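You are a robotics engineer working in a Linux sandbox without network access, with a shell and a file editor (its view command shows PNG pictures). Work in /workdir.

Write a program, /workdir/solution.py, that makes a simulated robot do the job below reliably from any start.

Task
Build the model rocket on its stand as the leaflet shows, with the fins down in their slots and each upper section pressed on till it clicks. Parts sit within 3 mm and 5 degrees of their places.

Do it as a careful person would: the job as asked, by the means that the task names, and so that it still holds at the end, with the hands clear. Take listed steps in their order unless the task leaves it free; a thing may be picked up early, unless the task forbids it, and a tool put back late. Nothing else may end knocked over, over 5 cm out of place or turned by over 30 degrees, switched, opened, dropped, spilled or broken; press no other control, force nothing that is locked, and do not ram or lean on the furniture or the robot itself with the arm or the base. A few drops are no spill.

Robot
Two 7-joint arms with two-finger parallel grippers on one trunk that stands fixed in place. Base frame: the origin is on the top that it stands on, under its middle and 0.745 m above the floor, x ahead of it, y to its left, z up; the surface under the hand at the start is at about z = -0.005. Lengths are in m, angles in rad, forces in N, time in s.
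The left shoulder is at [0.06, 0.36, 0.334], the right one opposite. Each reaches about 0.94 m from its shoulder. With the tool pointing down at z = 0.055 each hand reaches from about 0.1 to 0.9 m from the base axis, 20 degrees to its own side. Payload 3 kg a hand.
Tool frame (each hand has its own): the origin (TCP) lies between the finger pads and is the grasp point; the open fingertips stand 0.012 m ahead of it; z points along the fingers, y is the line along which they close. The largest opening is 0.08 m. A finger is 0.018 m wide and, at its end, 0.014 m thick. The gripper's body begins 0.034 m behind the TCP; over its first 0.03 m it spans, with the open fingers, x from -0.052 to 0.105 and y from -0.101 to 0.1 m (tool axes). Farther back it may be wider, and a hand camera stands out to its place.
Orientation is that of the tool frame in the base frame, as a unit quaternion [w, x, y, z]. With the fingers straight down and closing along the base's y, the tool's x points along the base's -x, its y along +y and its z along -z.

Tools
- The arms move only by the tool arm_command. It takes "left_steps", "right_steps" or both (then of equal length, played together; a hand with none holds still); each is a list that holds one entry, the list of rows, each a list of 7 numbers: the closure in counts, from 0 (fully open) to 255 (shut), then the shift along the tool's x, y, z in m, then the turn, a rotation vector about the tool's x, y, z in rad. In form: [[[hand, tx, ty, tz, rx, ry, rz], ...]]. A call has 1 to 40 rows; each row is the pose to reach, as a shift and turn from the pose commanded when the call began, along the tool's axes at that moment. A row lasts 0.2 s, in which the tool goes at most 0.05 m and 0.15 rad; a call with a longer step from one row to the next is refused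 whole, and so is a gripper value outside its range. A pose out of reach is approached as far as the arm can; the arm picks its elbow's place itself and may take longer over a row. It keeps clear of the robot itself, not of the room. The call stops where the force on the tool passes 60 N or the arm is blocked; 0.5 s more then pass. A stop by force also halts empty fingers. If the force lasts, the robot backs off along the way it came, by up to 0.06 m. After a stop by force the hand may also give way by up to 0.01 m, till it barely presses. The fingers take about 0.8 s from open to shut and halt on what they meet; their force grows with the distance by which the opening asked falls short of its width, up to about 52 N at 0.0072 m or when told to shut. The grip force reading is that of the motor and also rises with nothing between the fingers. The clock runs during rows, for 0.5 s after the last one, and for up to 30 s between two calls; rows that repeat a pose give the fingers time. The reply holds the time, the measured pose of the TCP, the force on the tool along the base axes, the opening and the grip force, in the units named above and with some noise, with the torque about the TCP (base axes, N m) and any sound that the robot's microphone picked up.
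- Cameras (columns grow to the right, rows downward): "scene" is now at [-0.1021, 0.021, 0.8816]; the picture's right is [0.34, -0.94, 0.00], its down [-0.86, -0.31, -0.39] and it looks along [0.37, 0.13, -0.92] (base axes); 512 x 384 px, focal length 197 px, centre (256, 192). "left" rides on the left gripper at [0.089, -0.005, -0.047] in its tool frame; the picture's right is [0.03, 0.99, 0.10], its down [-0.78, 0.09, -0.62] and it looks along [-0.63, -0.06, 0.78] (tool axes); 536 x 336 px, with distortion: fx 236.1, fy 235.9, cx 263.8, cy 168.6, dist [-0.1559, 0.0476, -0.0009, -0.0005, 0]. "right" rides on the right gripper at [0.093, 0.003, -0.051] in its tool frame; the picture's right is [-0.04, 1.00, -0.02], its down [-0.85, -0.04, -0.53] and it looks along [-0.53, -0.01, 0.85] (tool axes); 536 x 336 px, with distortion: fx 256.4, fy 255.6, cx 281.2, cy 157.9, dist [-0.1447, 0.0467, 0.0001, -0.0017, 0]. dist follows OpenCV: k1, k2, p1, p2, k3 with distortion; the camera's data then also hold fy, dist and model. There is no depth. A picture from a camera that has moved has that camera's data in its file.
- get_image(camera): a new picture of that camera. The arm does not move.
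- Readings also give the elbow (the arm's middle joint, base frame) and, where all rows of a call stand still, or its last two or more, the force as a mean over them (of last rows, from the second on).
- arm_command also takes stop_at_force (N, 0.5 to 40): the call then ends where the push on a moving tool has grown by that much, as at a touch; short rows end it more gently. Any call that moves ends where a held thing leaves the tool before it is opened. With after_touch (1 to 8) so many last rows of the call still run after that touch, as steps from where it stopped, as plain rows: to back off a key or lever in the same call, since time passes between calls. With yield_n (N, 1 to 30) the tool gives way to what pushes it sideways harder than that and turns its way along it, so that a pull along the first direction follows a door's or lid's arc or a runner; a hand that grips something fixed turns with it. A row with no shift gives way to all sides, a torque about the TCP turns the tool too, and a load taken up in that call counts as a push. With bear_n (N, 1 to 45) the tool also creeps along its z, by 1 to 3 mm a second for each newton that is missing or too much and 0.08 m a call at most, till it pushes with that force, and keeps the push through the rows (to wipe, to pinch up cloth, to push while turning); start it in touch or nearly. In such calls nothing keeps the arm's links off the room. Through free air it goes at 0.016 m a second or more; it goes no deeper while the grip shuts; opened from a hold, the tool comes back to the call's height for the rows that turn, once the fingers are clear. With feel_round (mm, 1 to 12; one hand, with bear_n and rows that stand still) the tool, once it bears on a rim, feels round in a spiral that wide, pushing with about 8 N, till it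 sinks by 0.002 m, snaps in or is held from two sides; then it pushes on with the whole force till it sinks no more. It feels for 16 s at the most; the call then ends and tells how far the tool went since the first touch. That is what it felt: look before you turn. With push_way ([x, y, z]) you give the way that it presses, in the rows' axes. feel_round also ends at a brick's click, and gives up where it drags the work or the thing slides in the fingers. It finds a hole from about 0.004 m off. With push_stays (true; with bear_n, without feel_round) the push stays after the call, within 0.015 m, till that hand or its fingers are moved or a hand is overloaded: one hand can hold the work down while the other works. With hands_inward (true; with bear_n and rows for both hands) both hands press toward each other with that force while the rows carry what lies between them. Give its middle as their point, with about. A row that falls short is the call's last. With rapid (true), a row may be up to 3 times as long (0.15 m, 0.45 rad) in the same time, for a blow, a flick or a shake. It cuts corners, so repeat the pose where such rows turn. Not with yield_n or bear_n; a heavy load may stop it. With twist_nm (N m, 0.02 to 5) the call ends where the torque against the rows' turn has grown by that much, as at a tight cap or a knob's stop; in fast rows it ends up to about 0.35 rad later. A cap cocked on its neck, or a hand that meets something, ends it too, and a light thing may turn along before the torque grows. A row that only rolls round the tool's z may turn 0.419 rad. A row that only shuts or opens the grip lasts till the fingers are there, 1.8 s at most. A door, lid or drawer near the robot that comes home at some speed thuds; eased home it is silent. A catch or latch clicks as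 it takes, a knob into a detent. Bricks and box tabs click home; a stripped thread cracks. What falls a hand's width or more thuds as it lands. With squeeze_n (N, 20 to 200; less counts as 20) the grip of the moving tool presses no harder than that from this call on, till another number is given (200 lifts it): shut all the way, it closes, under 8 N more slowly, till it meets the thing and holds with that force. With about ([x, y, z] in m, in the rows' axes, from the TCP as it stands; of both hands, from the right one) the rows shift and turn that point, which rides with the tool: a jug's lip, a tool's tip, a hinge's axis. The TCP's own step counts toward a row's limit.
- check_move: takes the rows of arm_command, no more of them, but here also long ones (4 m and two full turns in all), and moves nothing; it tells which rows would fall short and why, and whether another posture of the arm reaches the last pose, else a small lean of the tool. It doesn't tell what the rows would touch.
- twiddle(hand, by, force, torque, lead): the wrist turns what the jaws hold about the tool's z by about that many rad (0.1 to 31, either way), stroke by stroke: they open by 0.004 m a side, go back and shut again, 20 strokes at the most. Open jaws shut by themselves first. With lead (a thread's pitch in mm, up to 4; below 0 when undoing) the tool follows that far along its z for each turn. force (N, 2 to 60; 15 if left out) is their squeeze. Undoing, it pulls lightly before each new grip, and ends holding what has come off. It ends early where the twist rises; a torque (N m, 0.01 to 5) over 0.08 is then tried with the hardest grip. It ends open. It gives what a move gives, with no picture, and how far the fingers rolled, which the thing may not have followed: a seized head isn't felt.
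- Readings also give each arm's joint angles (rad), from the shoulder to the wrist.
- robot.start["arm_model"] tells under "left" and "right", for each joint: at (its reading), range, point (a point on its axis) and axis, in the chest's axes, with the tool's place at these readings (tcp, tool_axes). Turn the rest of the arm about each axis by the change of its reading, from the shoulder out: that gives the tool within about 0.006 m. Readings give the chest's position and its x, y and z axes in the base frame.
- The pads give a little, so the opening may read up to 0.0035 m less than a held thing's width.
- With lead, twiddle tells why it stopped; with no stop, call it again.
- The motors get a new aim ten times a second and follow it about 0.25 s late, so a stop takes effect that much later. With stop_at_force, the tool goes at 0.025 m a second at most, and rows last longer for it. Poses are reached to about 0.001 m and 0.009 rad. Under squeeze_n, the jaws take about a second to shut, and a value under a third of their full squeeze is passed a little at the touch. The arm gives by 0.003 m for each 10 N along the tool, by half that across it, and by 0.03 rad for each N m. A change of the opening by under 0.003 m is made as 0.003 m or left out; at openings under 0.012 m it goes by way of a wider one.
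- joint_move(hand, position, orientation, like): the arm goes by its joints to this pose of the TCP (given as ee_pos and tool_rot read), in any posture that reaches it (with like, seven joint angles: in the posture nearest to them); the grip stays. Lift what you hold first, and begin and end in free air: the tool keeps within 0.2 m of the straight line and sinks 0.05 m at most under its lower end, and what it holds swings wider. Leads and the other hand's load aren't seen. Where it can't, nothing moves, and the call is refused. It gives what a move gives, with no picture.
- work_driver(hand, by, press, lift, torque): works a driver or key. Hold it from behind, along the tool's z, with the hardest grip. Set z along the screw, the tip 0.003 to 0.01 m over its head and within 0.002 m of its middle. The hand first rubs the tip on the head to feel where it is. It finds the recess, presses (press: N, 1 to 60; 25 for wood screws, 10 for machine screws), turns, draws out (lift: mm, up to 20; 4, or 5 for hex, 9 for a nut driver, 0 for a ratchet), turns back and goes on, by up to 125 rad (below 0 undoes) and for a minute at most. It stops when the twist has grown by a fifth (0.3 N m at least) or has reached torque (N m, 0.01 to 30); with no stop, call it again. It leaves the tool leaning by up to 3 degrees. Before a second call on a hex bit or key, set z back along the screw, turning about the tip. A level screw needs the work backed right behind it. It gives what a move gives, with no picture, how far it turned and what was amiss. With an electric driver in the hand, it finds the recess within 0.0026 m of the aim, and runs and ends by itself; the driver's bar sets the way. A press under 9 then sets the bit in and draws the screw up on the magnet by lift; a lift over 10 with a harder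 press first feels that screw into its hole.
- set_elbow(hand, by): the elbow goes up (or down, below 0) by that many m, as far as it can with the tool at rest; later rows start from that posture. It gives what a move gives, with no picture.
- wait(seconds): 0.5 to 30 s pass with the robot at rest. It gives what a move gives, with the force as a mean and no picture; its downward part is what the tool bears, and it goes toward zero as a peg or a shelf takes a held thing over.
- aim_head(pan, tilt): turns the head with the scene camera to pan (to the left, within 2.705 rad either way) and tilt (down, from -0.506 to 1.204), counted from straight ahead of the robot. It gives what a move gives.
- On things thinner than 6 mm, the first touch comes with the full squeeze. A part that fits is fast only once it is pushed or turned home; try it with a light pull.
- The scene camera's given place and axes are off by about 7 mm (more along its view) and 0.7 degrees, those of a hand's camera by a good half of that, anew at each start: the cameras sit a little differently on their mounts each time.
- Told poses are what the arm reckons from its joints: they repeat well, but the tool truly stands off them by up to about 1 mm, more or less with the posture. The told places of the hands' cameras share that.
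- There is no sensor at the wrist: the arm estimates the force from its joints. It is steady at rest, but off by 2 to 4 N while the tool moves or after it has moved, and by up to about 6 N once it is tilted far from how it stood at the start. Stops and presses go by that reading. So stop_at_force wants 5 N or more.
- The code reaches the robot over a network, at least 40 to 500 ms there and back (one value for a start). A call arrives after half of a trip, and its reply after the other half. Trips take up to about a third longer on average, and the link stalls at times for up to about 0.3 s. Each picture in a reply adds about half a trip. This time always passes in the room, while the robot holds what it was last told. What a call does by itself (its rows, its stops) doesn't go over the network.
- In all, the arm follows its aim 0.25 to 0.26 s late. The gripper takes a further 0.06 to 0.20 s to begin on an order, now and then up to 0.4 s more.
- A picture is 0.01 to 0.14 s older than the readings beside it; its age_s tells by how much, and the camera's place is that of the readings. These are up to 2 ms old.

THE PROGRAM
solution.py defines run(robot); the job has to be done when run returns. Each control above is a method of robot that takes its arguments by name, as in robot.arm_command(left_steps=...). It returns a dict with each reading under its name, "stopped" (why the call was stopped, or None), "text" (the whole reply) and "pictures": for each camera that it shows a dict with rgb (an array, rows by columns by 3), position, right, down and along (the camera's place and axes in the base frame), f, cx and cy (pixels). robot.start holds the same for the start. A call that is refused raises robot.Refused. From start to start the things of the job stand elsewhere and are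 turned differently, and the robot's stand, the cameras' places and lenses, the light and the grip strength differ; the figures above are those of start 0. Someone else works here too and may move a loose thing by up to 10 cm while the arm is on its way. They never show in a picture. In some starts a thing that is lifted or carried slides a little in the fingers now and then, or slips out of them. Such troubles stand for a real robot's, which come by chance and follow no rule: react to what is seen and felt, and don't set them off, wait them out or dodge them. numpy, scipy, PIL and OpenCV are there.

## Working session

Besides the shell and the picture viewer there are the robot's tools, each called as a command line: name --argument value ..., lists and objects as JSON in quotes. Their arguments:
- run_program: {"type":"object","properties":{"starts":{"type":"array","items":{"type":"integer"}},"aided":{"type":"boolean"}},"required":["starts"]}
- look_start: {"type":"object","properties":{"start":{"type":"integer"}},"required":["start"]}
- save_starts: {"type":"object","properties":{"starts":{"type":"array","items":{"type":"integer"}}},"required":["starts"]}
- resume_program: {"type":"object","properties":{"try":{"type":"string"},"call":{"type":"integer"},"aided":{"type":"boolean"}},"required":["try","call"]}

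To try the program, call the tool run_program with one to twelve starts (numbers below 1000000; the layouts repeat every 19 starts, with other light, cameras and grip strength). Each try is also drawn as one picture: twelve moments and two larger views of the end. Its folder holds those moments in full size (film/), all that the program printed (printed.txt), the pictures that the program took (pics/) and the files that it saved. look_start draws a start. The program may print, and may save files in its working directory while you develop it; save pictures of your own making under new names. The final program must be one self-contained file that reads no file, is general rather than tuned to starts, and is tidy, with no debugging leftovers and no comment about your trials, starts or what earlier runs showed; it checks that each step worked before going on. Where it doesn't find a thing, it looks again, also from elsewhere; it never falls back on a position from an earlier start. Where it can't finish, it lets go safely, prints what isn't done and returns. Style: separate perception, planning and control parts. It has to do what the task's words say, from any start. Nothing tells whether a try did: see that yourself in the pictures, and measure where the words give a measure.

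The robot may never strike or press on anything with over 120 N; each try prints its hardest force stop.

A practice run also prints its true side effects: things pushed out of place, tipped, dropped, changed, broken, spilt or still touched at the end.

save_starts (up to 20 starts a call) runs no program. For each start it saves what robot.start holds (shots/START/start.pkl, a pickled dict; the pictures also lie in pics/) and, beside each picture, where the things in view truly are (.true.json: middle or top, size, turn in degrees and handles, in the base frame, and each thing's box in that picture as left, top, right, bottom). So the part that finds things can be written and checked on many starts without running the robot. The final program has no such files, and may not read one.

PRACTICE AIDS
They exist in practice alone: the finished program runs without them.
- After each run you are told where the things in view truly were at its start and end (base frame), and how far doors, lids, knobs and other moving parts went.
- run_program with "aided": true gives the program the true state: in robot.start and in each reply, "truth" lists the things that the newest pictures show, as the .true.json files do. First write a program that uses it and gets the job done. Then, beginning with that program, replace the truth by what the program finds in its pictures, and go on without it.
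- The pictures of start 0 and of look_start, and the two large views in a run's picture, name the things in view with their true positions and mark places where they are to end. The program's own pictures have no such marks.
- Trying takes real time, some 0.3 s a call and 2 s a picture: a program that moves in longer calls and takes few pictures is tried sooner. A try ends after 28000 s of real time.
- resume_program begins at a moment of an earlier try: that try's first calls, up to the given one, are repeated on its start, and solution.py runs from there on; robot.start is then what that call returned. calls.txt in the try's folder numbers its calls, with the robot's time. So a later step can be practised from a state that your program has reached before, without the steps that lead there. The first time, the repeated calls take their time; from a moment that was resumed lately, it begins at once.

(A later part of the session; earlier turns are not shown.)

```bash
cd /workdir; cat > t1.py <<'E'
import json,pickle
for s in range(20):
    d=pickle.load(open(f'shots/{s}/start.pkl','rb'))
    print('---',s,d['left_ee_pos'],d['right_ee_pos'],d['head pan, tilt'],d['chest position'],d['pictures']['scene']['position'])
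    for t in json.load(open(f'shots/{s}/pics/000_scene.true.json'))['things']:
        print('  ',t['name'].ljust(15),t['centre'],t['size'],t['yaw'],t['tilt'],t['foot_top_z'], {k:v for k,v in t.items() if k not in('name','centre','size','yaw','tilt','foot_top_z')})
E
python3 t1.py
```

```text
--- 0 [0.4741, 0.2965, 0.3083] [0.5395, -0.2286, 0.2664] [0.347, 1.166] [-0.0001, 0.0002, 0.3341] [-0.1021  0.021   0.8816]
   rocket stand    [0.243, 0.085, 0.029] [0.115, 0.115, 0.069] -99.0 0 [-0.005, 0.063] {'box': [258, 185, 282, 209]}
   fin can         [0.314, 0.251, 0.023] [0.04, 0.04, 0.056] 119.0 0 [-0.005, 0.051] {'box': [238, 166, 246, 178]}
   rocket fin      [0.368, -0.014, 0.021] [0.048, 0.007, 0.038] -15.0 0 [0.002, 0.041] {}
   body tube       [0.107, 0.194, 0.015] [0.04, 0.04, 0.093] -9.0 90 [-0.005, 0.035] {'box': [228, 205, 245, 226]}
   payload bay     [0.369, 0.06, 0.013] [0.04, 0.04, 0.058] -77.0 100 [-0.012, 0.038] {'box': [276, 170, 289, 179]}
   nose cone       [0.371, 0.148, 0.008] [0.031, 0.031, 0.063] 31.0 94 [-0.009, 0.026] {'box': [263, 165, 270, 177]}
   leaflet         [0.568, 0.413, 0.117] [0.389, 0.178, 0.246] 85.0 0 [-0.005, 0.24] {'box': [182, 84, 270, 152]}
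   leaflet         [0.559, -0.007, 0.117] [0.389, 0.178, 0.246] -94.0 0 [-0.005, 0.24] {'box': [265, 94, 368, 177]}
   leaflet         [0.479, -0.475, 0.117] [0.389, 0.178, 0.246] -95.0 0 [-0.005, 0.24] {'box': [352, 137, 499, 224]}
   deck nut        [0.731, -0.201, 0.002] [0.021, 0.021, 0.015] 125.0 0 [-0.005, 0.009] {}
   fin holder      [0.356, -0.063, 0.003] [0.139, 0.034, 0.017] -105.0 0 [-0.005, 0.012] {'box': [292, 176, 321, 196]}
   deck nut        [0.81, -0.222, 0.002] [0.021, 0.021, 0.015] 63.0 0 [-0.005, 0.009] {}
   planet carrier  [0.334, -0.424, 0.007] [0.07, 0.063, 0.025] -124.0 0 [-0.005, 0.02] {'box': [372, 210, 389, 224]}
   flight camera   [0.779, 0.348, 0.006] [0.021, 0.03, 0.023] 16.0 0 [-0.005, 0.017] {}
--- 1 [0.4289, 0.5171, 0.3315] [0.5771, 0.1004, 0.2881] [0.628, 0.913] [-0.0001, -0.0001, 0.334] [-0.0955  0.0469  0.8995]
   rocket stand    [0.254, 0.54, 0.028] [0.126, 0.126, 0.076] 13.0 0 [-0.009, 0.066] {'box': [207, 202, 229, 215]}
   fin can         [0.288, 0.749, 0.022] [0.044, 0.044, 0.062] -65.0 0 [-0.009, 0.053] {}
   rocket fin      [0.469, 0.379, 0.02] [0.053, 0.008, 0.042] -48.0 0 [-0.001, 0.041] {'box': [261, 196, 271, 202]}
   rocket fin      [0.433, 0.347, 0.02] [0.053, 0.008, 0.042] -48.0 0 [-0.001, 0.041] {'box': [262, 203, 272, 209]}
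   rocket fin      [0.398, 0.316, 0.02] [0.053, 0.008, 0.042] -48.0 0 [-0.001, 0.041] {'box': [263, 211, 273, 216]}
   body tube       [0.53, 0.639, 0.013] [0.044, 0.044, 0.102] -146.0 90 [-0.009, 0.035] {'box': [232, 164, 240, 180]}
   payload bay     [0.422, 0.539, 0.011] [0.044, 0.044, 0.064] -9.0 100 [-0.017, 0.038] {'box': [230, 187, 243, 197]}
   nose cone       [0.497, 0.497, 0.006] [0.034, 0.034, 0.069] -99.0 94 [-0.013, 0.025] {'box': [245, 181, 256, 191]}
   leaflet         [0.548, -0.061, 0.117] [0.4, 0.183, 0.253] -99.0 0 [-0.009, 0.243] {'box': [305, 173, 431, 278]}
   planet carrier  [0.405, 0.006, 0.004] [0.066, 0.059, 0.028] -82.0 0 [-0.009, 0.018] {'box': [315, 242, 330, 257]}
   leaflet         [0.646, 0.379, 0.117] [0.4, 0.183, 0.253] -101.0 0 [-0.009, 0.243] {'box': [249, 127, 326, 212]}
   fin holder      [0.434, 0.346, 0.0] [0.132, 0.032, 0.019] -138.0 0 [-0.009, 0.01] {'box': [263, 197, 272, 220]}
   deck nut        [0.86, 0.221, -0.002] [0.02, 0.02, 0.014] 62.0 0 [-0.009, 0.005] {}
--- 2 [0.5866, 0.1411, 0.3148] [0.5775, -0.3898, 0.3426] [-0.164, 1.14] [-0.0001, 0.0001, 0.3339] [-0.0972 -0.0104  0.8833]
   rocket stand    [0.212, 0.236, 0.033] [0.115, 0.115, 0.069] -12.0 0 [-0.002, 0.067] {'box': [179, 209, 205, 234]}
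   fin can         [0.292, -0.188, 0.026] [0.04, 0.04, 0.057] -7.0 0 [-0.002, 0.055] {'box': [275, 184, 284, 196]}
   rocket fin      [0.276, -0.252, 0.025] [0.049, 0.007, 0.038] 37.0 0 [0.006, 0.044] {'box': [289, 189, 299, 196]}
   rocket fin      [0.307, -0.292, 0.025] [0.049, 0.007, 0.038] 37.0 0 [0.006, 0.044] {'box': [295, 182, 305, 189]}
   rocket fin      [0.33, -0.338, 0.025] [0.049, 0.007, 0.038] 39.0 0 [0.006, 0.044] {'box': [303, 176, 313, 184]}
   body tube       [0.421, 0.059, 0.018] [0.04, 0.04, 0.093] -69.0 90 [-0.002, 0.038] {'box': [216, 169, 236, 183]}
   payload bay     [0.304, -0.031, 0.016] [0.04, 0.04, 0.058] -23.0 100 [-0.009, 0.041] {'box': [241, 187, 251, 201]}
   nose cone       [0.227, -0.107, 0.012] [0.031, 0.031, 0.063] -57.0 94 [-0.006, 0.03] {'box': [258, 202, 271, 213]}
   leaflet         [0.604, 0.263, 0.122] [0.394, 0.181, 0.249] 49.0 0 [-0.002, 0.247] {'box': [127, 109, 225, 183]}
   leaflet         [0.623, -0.173, 0.122] [0.394, 0.181, 0.249] -93.0 0 [-0.002, 0.247] {'box': [222, 92, 307, 157]}
   leaflet         [0.606, -0.613, 0.122] [0.394, 0.181, 0.249] -109.0 0 [-0.002, 0.247] {'box': [305, 83, 385, 150]}
   planet carrier  [0.419, -0.476, 0.011] [0.07, 0.063, 0.026] -140.0 0 [-0.002, 0.024] {'box': [319, 157, 332, 170]}
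   stub antenna    [0.83, 0.29, 0.014] [0.014, 0.014, 0.031] 93.0 0 [-0.002, 0.03] {}
   flight camera   [0.877, 0.191, 0.008] [0.019, 0.027, 0.02] 101.0 0 [-0.002, 0.018] {}
   fin holder      [0.308, -0.291, 0.007] [0.141, 0.034, 0.018] -53.0 0 [-0.002, 0.016] {'box': [287, 174, 310, 198]}
--- 3 [0.5565, 0.0616, 0.3113] [0.424, -0.3168, 0.3385] [0.065, 1.196] [-0.0001, 0.0001, 0.3341] [-0.101   0.0037  0.8798]
   rocket stand    [0.167, 0.108, 0.029] [0.126, 0.126, 0.076] -85.0 0 [-0.009, 0.067] {'box': [215, 196, 250, 230]}
   fin can         [0.374, 0.117, 0.022] [0.044, 0.044, 0.062] -165.0 0 [-0.009, 0.053] {'box': [229, 151, 241, 169]}
   rocket fin      [0.272, -0.202, 0.02] [0.053, 0.008, 0.042] -15.0 0 [-0.001, 0.041] {'box': [315, 184, 321, 198]}
   body tube       [0.352, -0.003, 0.013] [0.044, 0.044, 0.102] -31.0 90 [-0.009, 0.035] {'box': [254, 155, 277, 181]}
   payload bay     [0.18, -0.132, 0.011] [0.044, 0.044, 0.064] 107.0 100 [-0.016, 0.038] {'box': [290, 205, 310, 219]}
   nose cone       [0.337, 0.263, 0.006] [0.034, 0.034, 0.069] -94.0 94 [-0.013, 0.025] {'box': [187, 163, 206, 172]}
   leaflet         [0.643, 0.256, 0.115] [0.394, 0.181, 0.249] 68.0 0 [-0.009, 0.24] {'box': [143, 50, 260, 140]}
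   leaflet         [0.556, -0.172, 0.115] [0.394, 0.181, 0.249] -117.0 0 [-0.009, 0.24] {'box': [257, 56, 385, 167]}
   leaflet         [0.428, -0.593, 0.115] [0.394, 0.181, 0.249] -114.0 0 [-0.009, 0.24] {'box': [360, 91, 512, 202]}
   fin holder      [0.285, -0.158, 0.0] [0.13, 0.032, 0.019] -105.0 0 [-0.009, 0.01] {'box': [288, 178, 324, 197]}
   planet carrier  [0.268, -0.466, 0.005] [0.065, 0.058, 0.029] -120.0 0 [-0.009, 0.019] {'box': [377, 190, 394, 202]}
   ring gear       [0.176, -0.407, 0.005] [0.135, 0.101, 0.029] -105.0 0 [-0.009, 0.019] {'box': [356, 205, 373, 225]}
--- 4 [0.6019, 0.1327, 0.2638] [0.4443, -0.3378, 0.2817] [0.065, 1.08] [-0.0, -0.0001, 0.3339] [-0.0919  0.0043  0.8872]
   rocket stand    [0.177, -0.059, 0.03] [0.122, 0.122, 0.073] -62.0 0 [-0.007, 0.067] {'box': [259, 221, 287, 249]}
   fin can         [0.312, 0.226, 0.023] [0.043, 0.043, 0.06] -29.0 0 [-0.007, 0.053] {'box': [207, 195, 218, 208]}
   rocket fin      [0.347, -0.092, 0.022] [0.052, 0.008, 0.041] 16.0 0 [0.001, 0.042] {}
   rocket fin      [0.365, -0.136, 0.022] [0.052, 0.008, 0.041] 17.0 0 [0.001, 0.042] {}
   rocket fin      [0.379, -0.183, 0.022] [0.052, 0.008, 0.041] 15.0 0 [0.001, 0.042] {}
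   body tube       [0.407, 0.017, 0.015] [0.043, 0.043, 0.099] 87.0 90 [-0.007, 0.036] {'box': [248, 182, 269, 193]}
   payload bay     [0.333, 0.119, 0.013] [0.043, 0.043, 0.062] 31.0 100 [-0.014, 0.039] {'box': [231, 194, 243, 208]}
   nose cone       [0.165, 0.144, 0.008] [0.033, 0.033, 0.067] 177.0 94 [-0.011, 0.027] {'box': [223, 226, 231, 242]}
   leaflet         [0.609, -0.032, 0.13] [0.432, 0.198, 0.273] -82.0 0 [-0.007, 0.266] {'box': [223, 107, 319, 175]}
   planet carrier  [0.479, -0.345, 0.006] [0.069, 0.062, 0.026] -129.0 0 [-0.007, 0.02] {'box': [321, 175, 334, 188]}
   ring gear       [0.355, -0.42, 0.008] [0.135, 0.101, 0.029] -82.0 0 [-0.007, 0.022] {'box': [334, 192, 364, 213]}
   leaflet         [0.668, -0.468, 0.13] [0.432, 0.198, 0.273] -82.0 0 [-0.007, 0.266] {'box': [312, 102, 414, 170]}
   leaflet         [0.544, 0.406, 0.13] [0.432, 0.198, 0.273] 99.0 0 [-0.007, 0.266] {'box': [143, 131, 228, 183]}
   fin holder      [0.362, -0.138, 0.002] [0.135, 0.033, 0.018] -74.0 0 [-0.007, 0.011] {'box': [275, 192, 304, 205]}
   quadcopter frame [0.877, 0.238, 0.01] [0.073, 0.194, 0.034] 86.0 0 [-0.007, 0.027] {'box': [217, 117, 225, 131]}
   gearbox base    [0.361, -0.628, 0.024] [0.164, 0.114, 0.061] -80.0 0 [-0.007, 0.054] {'box': [371, 192, 414, 217]}
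--- 5 [0.6475, 0.0278, 0.322] [0.4325, -0.4602, 0.2674] [0.065, 1.192] [-0.0, 0.0, 0.3339] [-0.1007  0.0038  0.88  ]
   rocket stand    [0.146, -0.122, 0.026] [0.118, 0.118, 0.071] -5.0 0 [-0.01, 0.061] {'box': [284, 205, 316, 237]}
   fin can         [0.28, 0.206, 0.019] [0.041, 0.041, 0.058] 155.0 0 [-0.01, 0.048] {'box': [209, 172, 222, 187]}
   rocket fin      [0.352, -0.1, 0.017] [0.05, 0.008, 0.039] 11.0 0 [-0.002, 0.037] {'box': [293, 162, 298, 175]}
   rocket fin      [0.361, -0.15, 0.017] [0.05, 0.008, 0.039] 11.0 0 [-0.002, 0.037] {'box': [306, 161, 312, 174]}
   rocket fin      [0.37, -0.199, 0.017] [0.05, 0.008, 0.039] 11.0 0 [-0.002, 0.037] {'box': [318, 160, 324, 172]}
   body tube       [0.183, 0.039, 0.011] [0.041, 0.041, 0.095] -135.0 90 [-0.01, 0.031] {'box': [245, 194, 269, 219]}
   payload bay     [0.414, -0.002, 0.009] [0.041, 0.041, 0.06] 132.0 100 [-0.016, 0.035] {'box': [264, 145, 280, 160]}
   nose cone       [0.362, 0.092, 0.004] [0.031, 0.031, 0.065] -119.0 94 [-0.014, 0.022] {'box': [238, 157, 254, 169]}
   planet carrier  [0.483, -0.514, 0.003] [0.065, 0.058, 0.025] -96.0 0 [-0.01, 0.016] {'box': [388, 140, 406, 155]}
   leaflet         [0.612, -0.096, 0.118] [0.403, 0.185, 0.255] -77.0 0 [-0.01, 0.245] {'box': [244, 51, 356, 142]}
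   ring gear       [0.35, -0.537, 0.006] [0.139, 0.104, 0.031] -78.0 0 [-0.01, 0.021] {'box': [389, 163, 428, 190]}
   leaflet         [0.672, -0.536, 0.118] [0.403, 0.185, 0.255] -78.0 0 [-0.01, 0.245] {'box': [348, 51, 446, 134]}
   gearbox bridge  [0.502, -0.712, -0.006] [0.148, 0.033, 0.008] -33.0 0 [-0.01, -0.001] {'box': [435, 133, 454, 160]}
   gearbox base    [0.359, -0.747, 0.021] [0.153, 0.121, 0.061] -62.0 0 [-0.01, 0.052] {'box': [435, 158, 489, 199]}
   deck plate      [0.876, -0.064, 0.009] [0.053, 0.096, 0.014] 160.0 0 [0.002, 0.016] {}
   deck trestle    [0.876, -0.064, -0.004] [0.097, 0.042, 0.012] 70.0 0 [-0.01, 0.002] {}
--- 6 [0.468, 0.2426, 0.3394] [0.5307, -0.2602, 0.2714] [0.014, 1.094] [-0.0, 0.0, 0.334] [-0.0928  0.0009  0.8863]
   rocket stand    [0.284, 0.05, 0.032] [0.119, 0.119, 0.071] -7.0 0 [-0.004, 0.067] {'box': [233, 195, 259, 219]}
   fin can         [0.111, -0.115, 0.025] [0.042, 0.042, 0.058] 28.0 0 [-0.004, 0.054] {'box': [278, 237, 289, 250]}
   body tube       [0.028, 0.187, 0.017] [0.042, 0.042, 0.096] -78.0 90 [-0.004, 0.038] {'box': [197, 256, 223, 271]}
   payload bay     [0.114, 0.214, 0.015] [0.042, 0.042, 0.06] -100.0 100 [-0.011, 0.041] {'box': [198, 236, 214, 247]}
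   nose cone       [0.197, -0.088, 0.01] [0.032, 0.032, 0.065] 162.0 94 [-0.008, 0.029] {'box': [273, 216, 282, 232]}
   planet carrier  [0.576, -0.341, 0.009] [0.064, 0.058, 0.026] -82.0 0 [-0.004, 0.022] {'box': [316, 152, 329, 163]}
   leaflet         [0.541, -0.002, 0.129] [0.421, 0.193, 0.266] -59.0 0 [-0.004, 0.262] {'box': [207, 101, 301, 194]}
   leaflet         [0.767, -0.39, 0.129] [0.421, 0.193, 0.266] -64.0 0 [-0.004, 0.262] {'box': [297, 72, 371, 156]}
   leaflet         [0.318, 0.377, 0.129] [0.421, 0.193, 0.266] 121.0 0 [-0.004, 0.262] {'box': [97, 157, 227, 224]}
   ring gear       [0.459, -0.458, 0.011] [0.136, 0.102, 0.029] -59.0 0 [-0.004, 0.025] {'box': [337, 167, 360, 186]}
   fin holder      [0.288, -0.167, 0.006] [0.14, 0.034, 0.019] -89.0 0 [-0.004, 0.015] {'box': [277, 203, 308, 211]}
   gearbox bridge  [0.633, -0.535, 0.0] [0.155, 0.034, 0.008] -70.0 0 [-0.004, 0.004] {'box': [342, 145, 368, 155]}
   flight camera   [0.547, 0.46, 0.007] [0.019, 0.028, 0.021] 134.0 0 [-0.004, 0.017] {}
   stub antenna    [0.495, 0.522, 0.012] [0.014, 0.014, 0.033] 171.0 0 [-0.004, 0.029] {}
   deck plate      [0.761, 0.177, 0.016] [0.059, 0.108, 0.016] -103.0 0 [0.008, 0.024] {'box': [221, 122, 234, 130]}
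--- 7 [0.4823, 0.2846, 0.2734] [0.5897, -0.1622, 0.264] [0.209, 1.187] [0.0002, -0.0001, 0.334] [-0.1013  0.0125  0.8804]
   rocket stand    [0.165, 0.126, 0.031] [0.125, 0.125, 0.075] 64.0 0 [-0.006, 0.068] {'box': [227, 194, 256, 222]}
   fin can         [0.099, -0.032, 0.024] [0.044, 0.044, 0.061] 128.0 0 [-0.006, 0.055] {'box': [270, 222, 282, 235]}
   body tube       [0.374, 0.222, 0.015] [0.044, 0.044, 0.101] 12.0 90 [-0.006, 0.037] {'box': [226, 150, 236, 173]}
   payload bay     [0.393, 0.041, 0.014] [0.044, 0.044, 0.063] 93.0 100 [-0.013, 0.041] {'box': [263, 160, 278, 169]}
   nose cone       [0.248, 0.289, 0.009] [0.033, 0.033, 0.068] 25.0 94 [-0.01, 0.028] {'box': [207, 177, 215, 192]}
   leaflet         [0.603, -0.044, 0.122] [0.406, 0.186, 0.256] -96.0 0 [-0.006, 0.25] {'box': [250, 72, 358, 159]}
   leaflet         [0.545, 0.407, 0.122] [0.406, 0.186, 0.256] 101.0 0 [-0.006, 0.25] {'box': [137, 96, 245, 144]}
   leaflet         [0.571, -0.484, 0.122] [0.406, 0.186, 0.256] -82.0 0 [-0.006, 0.25] {'box': [340, 103, 446, 173]}
   fin holder      [0.321, -0.113, 0.002] [0.149, 0.036, 0.017] -100.0 0 [-0.006, 0.011] {'box': [284, 176, 319, 195]}
   planet carrier  [0.392, -0.372, 0.006] [0.063, 0.057, 0.026] -55.0 0 [-0.006, 0.019] {'box': [355, 176, 370, 190]}
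--- 8 [0.6735, 0.0726, 0.2613] [0.4209, -0.3818, 0.3357] [0.127, 1.206] [0.0002, -0.0, 0.334] [-0.1022  0.0075  0.8792]
   rocket stand    [0.151, -0.052, 0.035] [0.119, 0.119, 0.072] 75.0 0 [-0.001, 0.071] {'box': [265, 199, 297, 230]}
   fin can         [0.153, 0.253, 0.029] [0.042, 0.042, 0.059] -160.0 0 [-0.001, 0.058] {'box': [195, 196, 209, 210]}
   rocket fin      [0.23, -0.158, 0.027] [0.05, 0.008, 0.04] 16.0 0 [0.007, 0.047] {'box': [308, 191, 314, 205]}
   rocket fin      [0.243, -0.204, 0.027] [0.05, 0.008, 0.04] 16.0 0 [0.007, 0.047] {'box': [319, 190, 327, 203]}
   rocket fin      [0.257, -0.25, 0.027] [0.05, 0.008, 0.04] 16.0 0 [0.007, 0.047] {'box': [331, 188, 339, 201]}
   body tube       [0.33, -0.022, 0.02] [0.042, 0.042, 0.097] -145.0 90 [-0.001, 0.041] {'box': [268, 158, 287, 182]}
   payload bay     [0.259, 0.149, 0.018] [0.042, 0.042, 0.061] -95.0 100 [-0.008, 0.044] {'box': [225, 175, 242, 187]}
   nose cone       [0.368, 0.072, 0.014] [0.032, 0.032, 0.065] 178.0 94 [-0.004, 0.032] {'box': [253, 152, 261, 168]}
   leaflet         [0.6, -0.044, 0.138] [0.439, 0.201, 0.277] -80.0 0 [-0.001, 0.277] {'box': [234, 54, 358, 141]}
   planet carrier  [0.479, -0.409, 0.012] [0.065, 0.059, 0.025] -60.0 0 [-0.001, 0.025] {'box': [365, 144, 381, 159]}
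   ring gear       [0.345, -0.437, 0.014] [0.135, 0.101, 0.029] -109.0 0 [-0.001, 0.029] {'box': [363, 167, 399, 193]}
   leaflet         [0.677, -0.478, 0.138] [0.439, 0.201, 0.277] -80.0 0 [-0.001, 0.277] {'box': [340, 52, 451, 136]}
< truncated lines 133-181 >
...34, 0.1, 0.029] -139.0 0 [-0.008, 0.021] {'box': [348, 179, 372, 190]}
   planet carrier  [0.404, -0.572, 0.006] [0.064, 0.058, 0.028] -87.0 0 [-0.008, 0.02] {'box': [360, 163, 375, 175]}
   fin holder      [0.325, -0.183, 0.002] [0.136, 0.033, 0.019] -82.0 0 [-0.008, 0.011] {'box': [277, 178, 306, 189]}
   leaflet         [0.559, -0.643, 0.119] [0.402, 0.185, 0.254] -88.0 0 [-0.008, 0.247] {'box': [336, 100, 423, 161]}
   leaflet         [0.56, 0.24, 0.119] [0.402, 0.185, 0.254] 103.0 0 [-0.008, 0.247] {'box': [149, 109, 250, 168]}
   gearbox base    [0.216, -0.701, 0.019] [0.161, 0.106, 0.054] -34.0 0 [-0.008, 0.047] {'box': [391, 185, 404, 199]}
   gearbox bridge  [0.378, -0.781, -0.004] [0.154, 0.034, 0.008] -79.0 0 [-0.008, 0.0] {'box': [394, 169, 423, 178]}
--- 12 [0.5072, 0.2715, 0.2662] [0.5821, -0.1462, 0.351] [0.044, 1.19] [0.0001, 0.0, 0.3341] [-0.1003  0.0026  0.8802]
   rocket stand    [0.284, -0.004, 0.03] [0.123, 0.123, 0.074] 72.0 0 [-0.006, 0.067] {'box': [247, 172, 274, 198]}
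   fin can         [0.149, 0.073, 0.024] [0.043, 0.043, 0.061] -164.0 0 [-0.006, 0.054] {'box': [236, 205, 247, 218]}
   body tube       [0.389, 0.302, 0.015] [0.043, 0.043, 0.099] -107.0 90 [-0.006, 0.037] {'box': [184, 154, 207, 168]}
   payload bay     [0.236, 0.279, 0.013] [0.043, 0.043, 0.063] -128.0 100 [-0.013, 0.04] {'box': [187, 183, 203, 198]}
   nose cone       [0.362, 0.171, 0.008] [0.033, 0.033, 0.067] -58.0 94 [-0.01, 0.027] {'box': [215, 164, 230, 174]}
   leaflet         [0.643, 0.284, 0.119] [0.398, 0.182, 0.251] 121.0 0 [-0.006, 0.245] {'box': [152, 70, 249, 149]}
   leaflet         [0.53, -0.149, 0.119] [0.398, 0.182, 0.251] -112.0 0 [-0.006, 0.245] {'box': [247, 79, 354, 170]}
   deck plate      [0.819, -0.19, 0.012] [0.052, 0.095, 0.014] 154.0 0 [0.005, 0.019] {}
   deck trestle    [0.819, -0.19, -0.001] [0.087, 0.038, 0.011] 64.0 0 [-0.006, 0.005] {}
--- 13 [0.484, -0.0322, 0.352] [0.3668, -0.5631, 0.2549] [0.002, 1.223] [0.0001, 0.0001, 0.334] [-1.031e-01  1.000e-04  8.782e-01]
   rocket stand    [0.17, -0.243, 0.034] [0.123, 0.123, 0.074] -1.0 0 [-0.003, 0.071] {'box': [299, 188, 330, 219]}
   fin can         [0.236, 0.122, 0.027] [0.043, 0.043, 0.06] 112.0 0 [-0.003, 0.057] {'box': [217, 179, 229, 193]}
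   rocket fin      [0.293, -0.071, 0.025] [0.052, 0.008, 0.041] -9.0 0 [0.005, 0.046] {}
   body tube       [0.058, 0.166, 0.019] [0.043, 0.043, 0.099] -139.0 90 [-0.003, 0.04] {'box': [197, 217, 221, 244]}
   payload bay     [0.376, -0.025, 0.017] [0.043, 0.043, 0.062] 148.0 100 [-0.01, 0.043] {'box': [253, 147, 268, 164]}
   nose cone       [0.162, -0.028, 0.012] [0.033, 0.033, 0.067] 55.0 94 [-0.007, 0.031] {'box': [254, 200, 270, 213]}
   ring gear       [0.296, -0.493, 0.011] [0.136, 0.102, 0.029] -44.0 0 [-0.003, 0.026] {'box': [358, 162, 384, 172]}
   gearbox bridge  [0.458, -0.588, 0.001] [0.147, 0.033, 0.008] -99.0 0 [-0.003, 0.005] {'box': [369, 138, 403, 146]}
   planet carrier  [0.417, -0.477, 0.01] [0.066, 0.059, 0.025] -130.0 0 [-0.003, 0.022] {'box': [353, 144, 368, 159]}
   gearbox base    [0.3, -0.689, 0.026] [0.166, 0.103, 0.058] -103.0 0 [-0.003, 0.055] {'box': [396, 159, 431, 183]}
   leaflet         [0.565, -0.094, 0.129] [0.419, 0.192, 0.265] -85.0 0 [-0.003, 0.262] {'box': [221, 60, 335, 143]}
   leaflet         [0.616, -0.532, 0.129] [0.419, 0.192, 0.265] -85.0 0 [-0.003, 0.262] {'box': [325, 51, 450, 134]}
   fin holder      [0.281, -0.118, 0.006] [0.137, 0.033, 0.017] -99.0 0 [-0.003, 0.014] {'box': [265, 171, 299, 184]}
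--- 14 [0.5152, 0.1513, 0.3169] [0.4505, -0.3317, 0.3356] [0.187, 1.182] [-0.0, -0.0001, 0.3339] [-0.1007  0.0112  0.8807]
   rocket stand    [0.201, 0.035, 0.035] [0.127, 0.127, 0.076] -155.0 0 [-0.004, 0.073] {'box': [245, 192, 282, 228]}
   fin can         [0.176, 0.18, 0.028] [0.044, 0.044, 0.062] -123.0 0 [-0.004, 0.059] {'box': [214, 199, 228, 216]}
   rocket fin      [0.197, -0.092, 0.026] [0.054, 0.008, 0.042] 9.0 0 [0.005, 0.047] {'box': [298, 209, 303, 225]}
   rocket fin      [0.203, -0.139, 0.026] [0.054, 0.008, 0.042] 10.0 0 [0.005, 0.047] {'box': [312, 209, 317, 226]}
   rocket fin      [0.214, -0.185, 0.026] [0.054, 0.008, 0.042] 9.0 0 [0.005, 0.047] {'box': [325, 209, 332, 225]}
   body tube       [0.28, 0.234, 0.019] [0.044, 0.044, 0.103] 111.0 90 [-0.004, 0.041] {'box': [198, 170, 228, 186]}
   payload bay     [0.34, 0.044, 0.017] [0.044, 0.044, 0.065] 177.0 100 [-0.011, 0.044] {'box': [262, 163, 275, 183]}
   nose cone       [0.278, 0.322, 0.012] [0.034, 0.034, 0.07] -155.0 94 [-0.008, 0.031] {'box': [183, 165, 194, 185]}
   leaflet         [0.545, 0.0, 0.119] [0.388, 0.178, 0.245] -73.0 0 [-0.004, 0.242] {'box': [233, 70, 351, 156]}
   planet carrier  [0.535, -0.401, 0.01] [0.066, 0.059, 0.027] -38.0 0 [-0.004, 0.023] {'box': [381, 143, 400, 160]}
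   leaflet         [0.689, -0.419, 0.119] [0.388, 0.178, 0.245] -89.0 0 [-0.004, 0.242] {'box': [344, 54, 465, 144]}
   ring gear       [0.35, -0.443, 0.011] [0.132, 0.099, 0.03] -32.0 0 [-0.004, 0.026] {'box': [386, 180, 417, 209]}
   leaflet         [0.502, 0.442, 0.119] [0.388, 0.178, 0.245] 136.0 0 [-0.004, 0.242] {'box': [106, 60, 229, 163]}
   gearbox bridge  [0.528, -0.54, 0.001] [0.142, 0.032, 0.008] -61.0 0 [-0.004, 0.005] {'box': [408, 150, 441, 165]}
   gearbox base    [0.421, -0.604, 0.025] [0.166, 0.104, 0.057] -62.0 0 [-0.004, 0.053] {'box': [417, 167, 473, 204]}
--- 15 [0.5523, -0.0898, 0.3237] [0.3744, -0.5578, 0.2683] [0.192, 1.229] [-0.0, -0.0, 0.3338] [-0.1046  0.0107  0.8779]
   rocket stand    [0.12, -0.12, 0.031] [0.128, 0.128, 0.077] -1.0 0 [-0.007, 0.07] {'box': [280, 202, 309, 231]}
   fin can         [0.344, 0.121, 0.025] [0.045, 0.045, 0.063] 18.0 0 [-0.007, 0.056] {'box': [246, 155, 256, 169]}
   rocket fin      [0.296, -0.127, 0.023] [0.054, 0.008, 0.043] 14.0 0 [0.001, 0.044] {'box': [299, 175, 304, 186]}
   rocket fin      [0.308, -0.177, 0.023] [0.054, 0.008, 0.043] 14.0 0 [0.001, 0.044] {'box': [310, 174, 315, 186]}
   rocket fin      [0.325, -0.225, 0.023] [0.054, 0.008, 0.043] 13.0 0 [0.001, 0.044] {'box': [320, 172, 326, 184]}
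   body tube       [0.261, 0.229, 0.015] [0.045, 0.045, 0.104] 126.0 90 [-0.007, 0.038] {'box': [214, 166, 237, 182]}
   payload bay     [0.276, -0.006, 0.014] [0.045, 0.045, 0.065] 53.0 100 [-0.014, 0.041] {'box': [268, 174, 283, 188]}
   nose cone       [0.156, 0.062, 0.009] [0.034, 0.034, 0.07] -111.0 94 [-0.011, 0.028] {'box': [247, 195, 262, 206]}
   leaflet         [0.567, -0.083, 0.131] [0.436, 0.2, 0.275] -88.0 0 [-0.007, 0.268] {'box': [253, 75, 366, 155]}
   leaflet         [0.582, -0.523, 0.131] [0.436, 0.2, 0.275] -88.0 0 [-0.007, 0.268] {'box': [340, 87, 452, 166]}
   ring gear       [0.291, -0.459, 0.007] [0.142, 0.106, 0.029] -49.0 0 [-0.007, 0.022] {'box': [359, 182, 386, 196]}
   gearbox bridge  [0.431, -0.66, -0.003] [0.155, 0.034, 0.008] -102.0 0 [-0.007, 0.001] {'box': [397, 167, 431, 182]}
   gearbox base    [0.218, -0.652, 0.022] [0.167, 0.111, 0.058] -138.0 0 [-0.007, 0.051] {'box': [405, 195, 422, 207]}
   planet carrier  [0.418, -0.381, 0.006] [0.073, 0.066, 0.026] -104.0 0 [-0.007, 0.019] {'box': [346, 161, 362, 176]}
   fin holder      [0.309, -0.177, 0.002] [0.143, 0.035, 0.019] -76.0 0 [-0.007, 0.012] {'box': [295, 175, 327, 185]}
--- 16 [0.6619, 0.1251, 0.2578] [0.4979, -0.4501, 0.2513] [-0.11, 1.107] [0.0, -0.0001, 0.334] [-0.0942 -0.0073  0.8854]
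   rocket stand    [0.223, -0.053, 0.026] [0.12, 0.12, 0.072] -119.0 0 [-0.01, 0.062] {'box': [247, 205, 277, 233]}
   fin can         [0.094, -0.205, 0.02] [0.042, 0.042, 0.059] -2.0 0 [-0.01, 0.049] {'box': [299, 238, 312, 252]}
   rocket fin      [0.36, -0.158, 0.019] [0.051, 0.008, 0.04] 22.0 0 [-0.001, 0.039] {'box': [278, 181, 286, 192]}
   rocket fin      [0.377, -0.207, 0.019] [0.051, 0.008, 0.04] 22.0 0 [-0.001, 0.039] {'box': [289, 177, 297, 187]}
   rocket fin      [0.396, -0.254, 0.019] [0.051, 0.008, 0.04] 22.0 0 [-0.001, 0.039] {'box': [298, 172, 307, 182]}
   body tube       [0.437, -0.056, 0.011] [0.042, 0.042, 0.097] -42.0 90 [-0.01, 0.032] {'box': [247, 163, 266, 184]}
   payload bay     [0.189, 0.129, 0.009] [0.042, 0.042, 0.061] -71.0 100 [-0.017, 0.036] {'box': [208, 225, 226, 238]}
   nose cone       [0.112, 0.087, 0.005] [0.032, 0.032, 0.066] 46.0 94 [-0.014, 0.023] {'box': [222, 243, 238, 258]}
   leaflet         [0.633, -0.038, 0.113] [0.388, 0.178, 0.245] -79.0 0 [-0.01, 0.235] {'box': [197, 85, 292, 166]}
   planet carrier  [0.537, -0.493, 0.003] [0.065, 0.058, 0.026] -28.0 0 [-0.01, 0.017] {'box': [338, 143, 352, 156]}
   leaflet         [0.697, -0.506, 0.113] [0.388, 0.178, 0.245] -88.0 0 [-0.01, 0.235] {'box': [297, 76, 386, 142]}
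   ring gear       [0.356, -0.49, 0.005] [0.133, 0.1, 0.029] -42.0 0 [-0.01, 0.019] {'box': [343, 168, 368, 193]}
   quadcopter frame [0.835, 0.189, 0.006] [0.066, 0.177, 0.031] 162.0 0 [-0.01, 0.021] {'box': [186, 109, 201, 120]}
   gearbox bridge  [0.545, -0.65, -0.006] [0.144, 0.032, 0.008] -87.0 0 [-0.01, -0.001] {'box': [361, 141, 390, 149]}
   gearbox base    [0.433, -0.662, 0.018] [0.168, 0.113, 0.055] -85.0 0 [-0.01, 0.045] {'box': [364, 150, 409, 177]}
   leaflet         [0.478, 0.362, 0.113] [0.388, 0.178, 0.245] 96.0 0 [-0.01, 0.235] {'box': [84, 143, 210, 202]}
--- 17 [0.5699, -0.071, 0.264] [0.3509, -0.5239, 0.2875] [0.012, 1.145] [-0.0001, 0.0001, 0.3339] [-9.670e-02  8.000e-04  8.829e-01]
   rocket stand    [0.248, -0.031, 0.033] [0.116, 0.116, 0.07] 41.0 0 [-0.002, 0.067] {'box': [252, 192, 281, 220]}
   fin can         [0.17, -0.243, 0.026] [0.041, 0.041, 0.057] 97.0 0 [-0.002, 0.055] {'box': [316, 217, 330, 231]}
   rocket fin      [0.267, -0.196, 0.026] [0.049, 0.008, 0.039] -10.0 0 [0.006, 0.045] {'box': [306, 194, 310, 207]}
   rocket fin      [0.255, -0.245, 0.026] [0.049, 0.008, 0.039] -11.0 0 [0.006, 0.045] {'box': [319, 197, 323, 210]}
   rocket fin      [0.245, -0.295, 0.026] [0.049, 0.008, 0.039] -11.0 0 [0.006, 0.045] {'box': [332, 200, 337, 212]}
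   body tube       [0.4, 0.125, 0.018] [0.041, 0.041, 0.094] -82.0 90 [-0.002, 0.038] {'box': [218, 165, 241, 177]}
   payload bay     [0.334, -0.278, 0.016] [0.041, 0.041, 0.059] 62.0 100 [-0.009, 0.041] {'box': [319, 180, 336, 192]}
   nose cone       [0.229, 0.243, 0.012] [0.031, 0.031, 0.064] -103.0 94 [-0.006, 0.03] {'box': [188, 203, 205, 213]}
   leaflet         [0.422, -0.66, 0.123] [0.398, 0.182, 0.251] -103.0 0 [-0.002, 0.249] {'box': [364, 110, 490, 192]}
   leaflet         [0.5, -0.237, 0.123] [0.398, 0.182, 0.251] -106.0 0 [-0.002, 0.249] {'box': [264, 91, 387, 182]}
   planet carrier  [0.264, -0.553, 0.012] [0.072, 0.065, 0.029] -109.0 0 [-0.002, 0.027] {}
   leaflet         [0.604, 0.191, 0.123] [0.398, 0.182, 0.251] 72.0 0 [-0.002, 0.249] {'box': [172, 93, 265, 161]}
   deck plate      [0.738, -0.287, 0.018] [0.052, 0.094, 0.014] 171.0 0 [0.011, 0.024] {}
   deck trestle    [0.738, -0.287, 0.004] [0.087, 0.038, 0.013] 81.0 0 [-0.002, 0.011] {}
   fin holder      [0.256, -0.245, 0.007] [0.143, 0.035, 0.019] -101.0 0 [-0.002, 0.017] {'box': [302, 196, 339, 212]}
   flight camera   [0.875, 0.062, 0.009] [0.021, 0.03, 0.023] 18.0 0 [-0.002, 0.021] {'box': [244, 86, 250, 93]}
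--- 18 [0.5465, 0.0762, 0.2913] [0.4918, -0.4577, 0.2532] [0.319, 0.988] [-0.0001, -0.0002, 0.3339] [-0.0889  0.0235  0.8938]
   rocket stand    [0.378, -0.075, 0.03] [0.126, 0.126, 0.075] 180.0 0 [-0.008, 0.067] {'box': [290, 210, 316, 234]}
   fin can         [0.256, 0.174, 0.023] [0.044, 0.044, 0.062] 34.0 0 [-0.008, 0.054] {'box': [243, 221, 253, 234]}
   rocket fin      [0.237, -0.177, 0.021] [0.053, 0.008, 0.042] -4.0 0 [0.0, 0.042] {'box': [318, 249, 322, 261]}
   rocket fin      [0.238, -0.225, 0.021] [0.053, 0.008, 0.042] -5.0 0 [0.0, 0.042] {'box': [328, 252, 333, 264]}
   rocket fin      [0.23, -0.273, 0.021] [0.053, 0.008, 0.042] -4.0 0 [0.0, 0.042] {'box': [339, 257, 345, 270]}
   body tube       [0.386, 0.175, 0.014] [0.044, 0.044, 0.102] 87.0 90 [-0.008, 0.036] {'box': [246, 200, 267, 213]}
   payload bay     [0.395, 0.066, 0.012] [0.044, 0.044, 0.064] 3.0 100 [-0.015, 0.039] {'box': [272, 204, 281, 218]}
   nose cone       [0.223, 0.078, 0.007] [0.034, 0.034, 0.069] 156.0 94 [-0.012, 0.026] {'box': [260, 233, 272, 246]}
   leaflet         [0.496, -0.638, 0.125] [0.422, 0.194, 0.267] -100.0 0 [-0.008, 0.259] {'box': [373, 190, 512, 275]}
   leaflet         [0.648, 0.229, 0.125] [0.422, 0.194, 0.267] 80.0 0 [-0.008, 0.259] {'box': [221, 128, 300, 195]}
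   planet carrier  [0.346, -0.546, 0.005] [0.067, 0.06, 0.026] -153.0 0 [-0.008, 0.018] {'box': [394, 252, 412, 267]}
   leaflet         [0.571, -0.204, 0.125] [0.422, 0.194, 0.267] -100.0 0 [-0.008, 0.259] {'box': [290, 145, 404, 230]}
   ring gear       [0.239, -0.491, 0.007] [0.139, 0.104, 0.03] -99.0 0 [-0.008, 0.021] {'box': [379, 265, 406, 275]}
   gearbox bridge  [0.305, -0.738, -0.004] [0.134, 0.03, 0.008] -128.0 0 [-0.008, 0.0] {'box': [437, 268, 462, 287]}
   fin holder      [0.235, -0.225, 0.001] [0.135, 0.033, 0.018] -94.0 0 [-0.008, 0.009] {'box': [314, 250, 347, 269]}
   deck nut        [0.833, -0.329, -0.001] [0.02, 0.02, 0.014] 111.0 0 [-0.008, 0.006] {}
--- 19 [0.5179, 0.2143, 0.2588] [0.6313, -0.2215, 0.323] [0.096, 1.141] [0.0001, 0.0, 0.334] [-0.0967  0.0062  0.8831]
   rocket stand    [0.243, 0.085, 0.029] [0.115, 0.115, 0.069] -100.0 0 [-0.005, 0.063] {'box': [225, 192, 257, 223]}
   fin can         [0.314, 0.251, 0.023] [0.04, 0.04, 0.056] 119.0 0 [-0.005, 0.051] {'box': [192, 176, 206, 191]}
   rocket fin      [0.367, -0.014, 0.021] [0.048, 0.007, 0.038] -15.0 0 [0.002, 0.041] {}
   body tube       [0.107, 0.194, 0.015] [0.04, 0.04, 0.093] -9.0 90 [-0.005, 0.035] {'box': [194, 226, 213, 255]}
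   payload bay     [0.369, 0.06, 0.013] [0.04, 0.04, 0.058] -77.0 100 [-0.012, 0.038] {'box': [243, 171, 260, 182]}
   nose cone       [0.37, 0.147, 0.008] [0.031, 0.031, 0.063] 30.0 94 [-0.009, 0.026] {'box': [225, 168, 236, 183]}
   leaflet         [0.568, 0.413, 0.117] [0.389, 0.178, 0.246] 85.0 0 [-0.005, 0.24] {'box': [93, 86, 222, 155]}
   leaflet         [0.559, -0.007, 0.117] [0.389, 0.178, 0.246] -94.0 0 [-0.005, 0.24] {'box': [222, 79, 337, 165]}
   deck nut        [0.731, -0.201, 0.002] [0.021, 0.021, 0.015] 125.0 0 [-0.005, 0.009] {}
   deck nut        [0.81, -0.222, 0.002] [0.021, 0.021, 0.015] 63.0 0 [-0.005, 0.009] {}
   flight camera   [0.779, 0.348, 0.006] [0.021, 0.03, 0.023] 16.0 0 [-0.005, 0.017] {}
   leaflet         [0.479, -0.476, 0.117] [0.389, 0.178, 0.246] -95.0 0 [-0.005, 0.24] {'box': [338, 104, 469, 194]}
   deck plate      [0.786, -0.022, 0.014] [0.053, 0.096, 0.014] 158.0 0 [0.007, 0.021] {}
   fin holder      [0.356, -0.063, 0.003] [0.139, 0.034, 0.017] -105.0 0 [-0.005, 0.012] {'box': [265, 173, 302, 194]}
   deck trestle    [0.786, -0.022, 0.001] [0.09, 0.039, 0.013] 68.0 0 [-0.005, 0.007] {}
   red motor arm   [0.936, -0.2, 0.017] [0.108, 0.028, 0.046] 175.0 0 [-0.006, 0.04] {'box': [316, 67, 322, 85]}
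```

```bash
cd /workdir; mkdir -p v; python3 -c "
from PIL import Image
for k in range(2):
    im=Image.new('RGB',(512*3,384*3))
    for i in range(9):
        im.paste(Image.open(f'shots/{k*9+i+1}/pics/000_scene.png'),((i%3)*512,(i//3)*384))
    im.save(f'v/m{k}.png')
"
```

```text
(no output)
```

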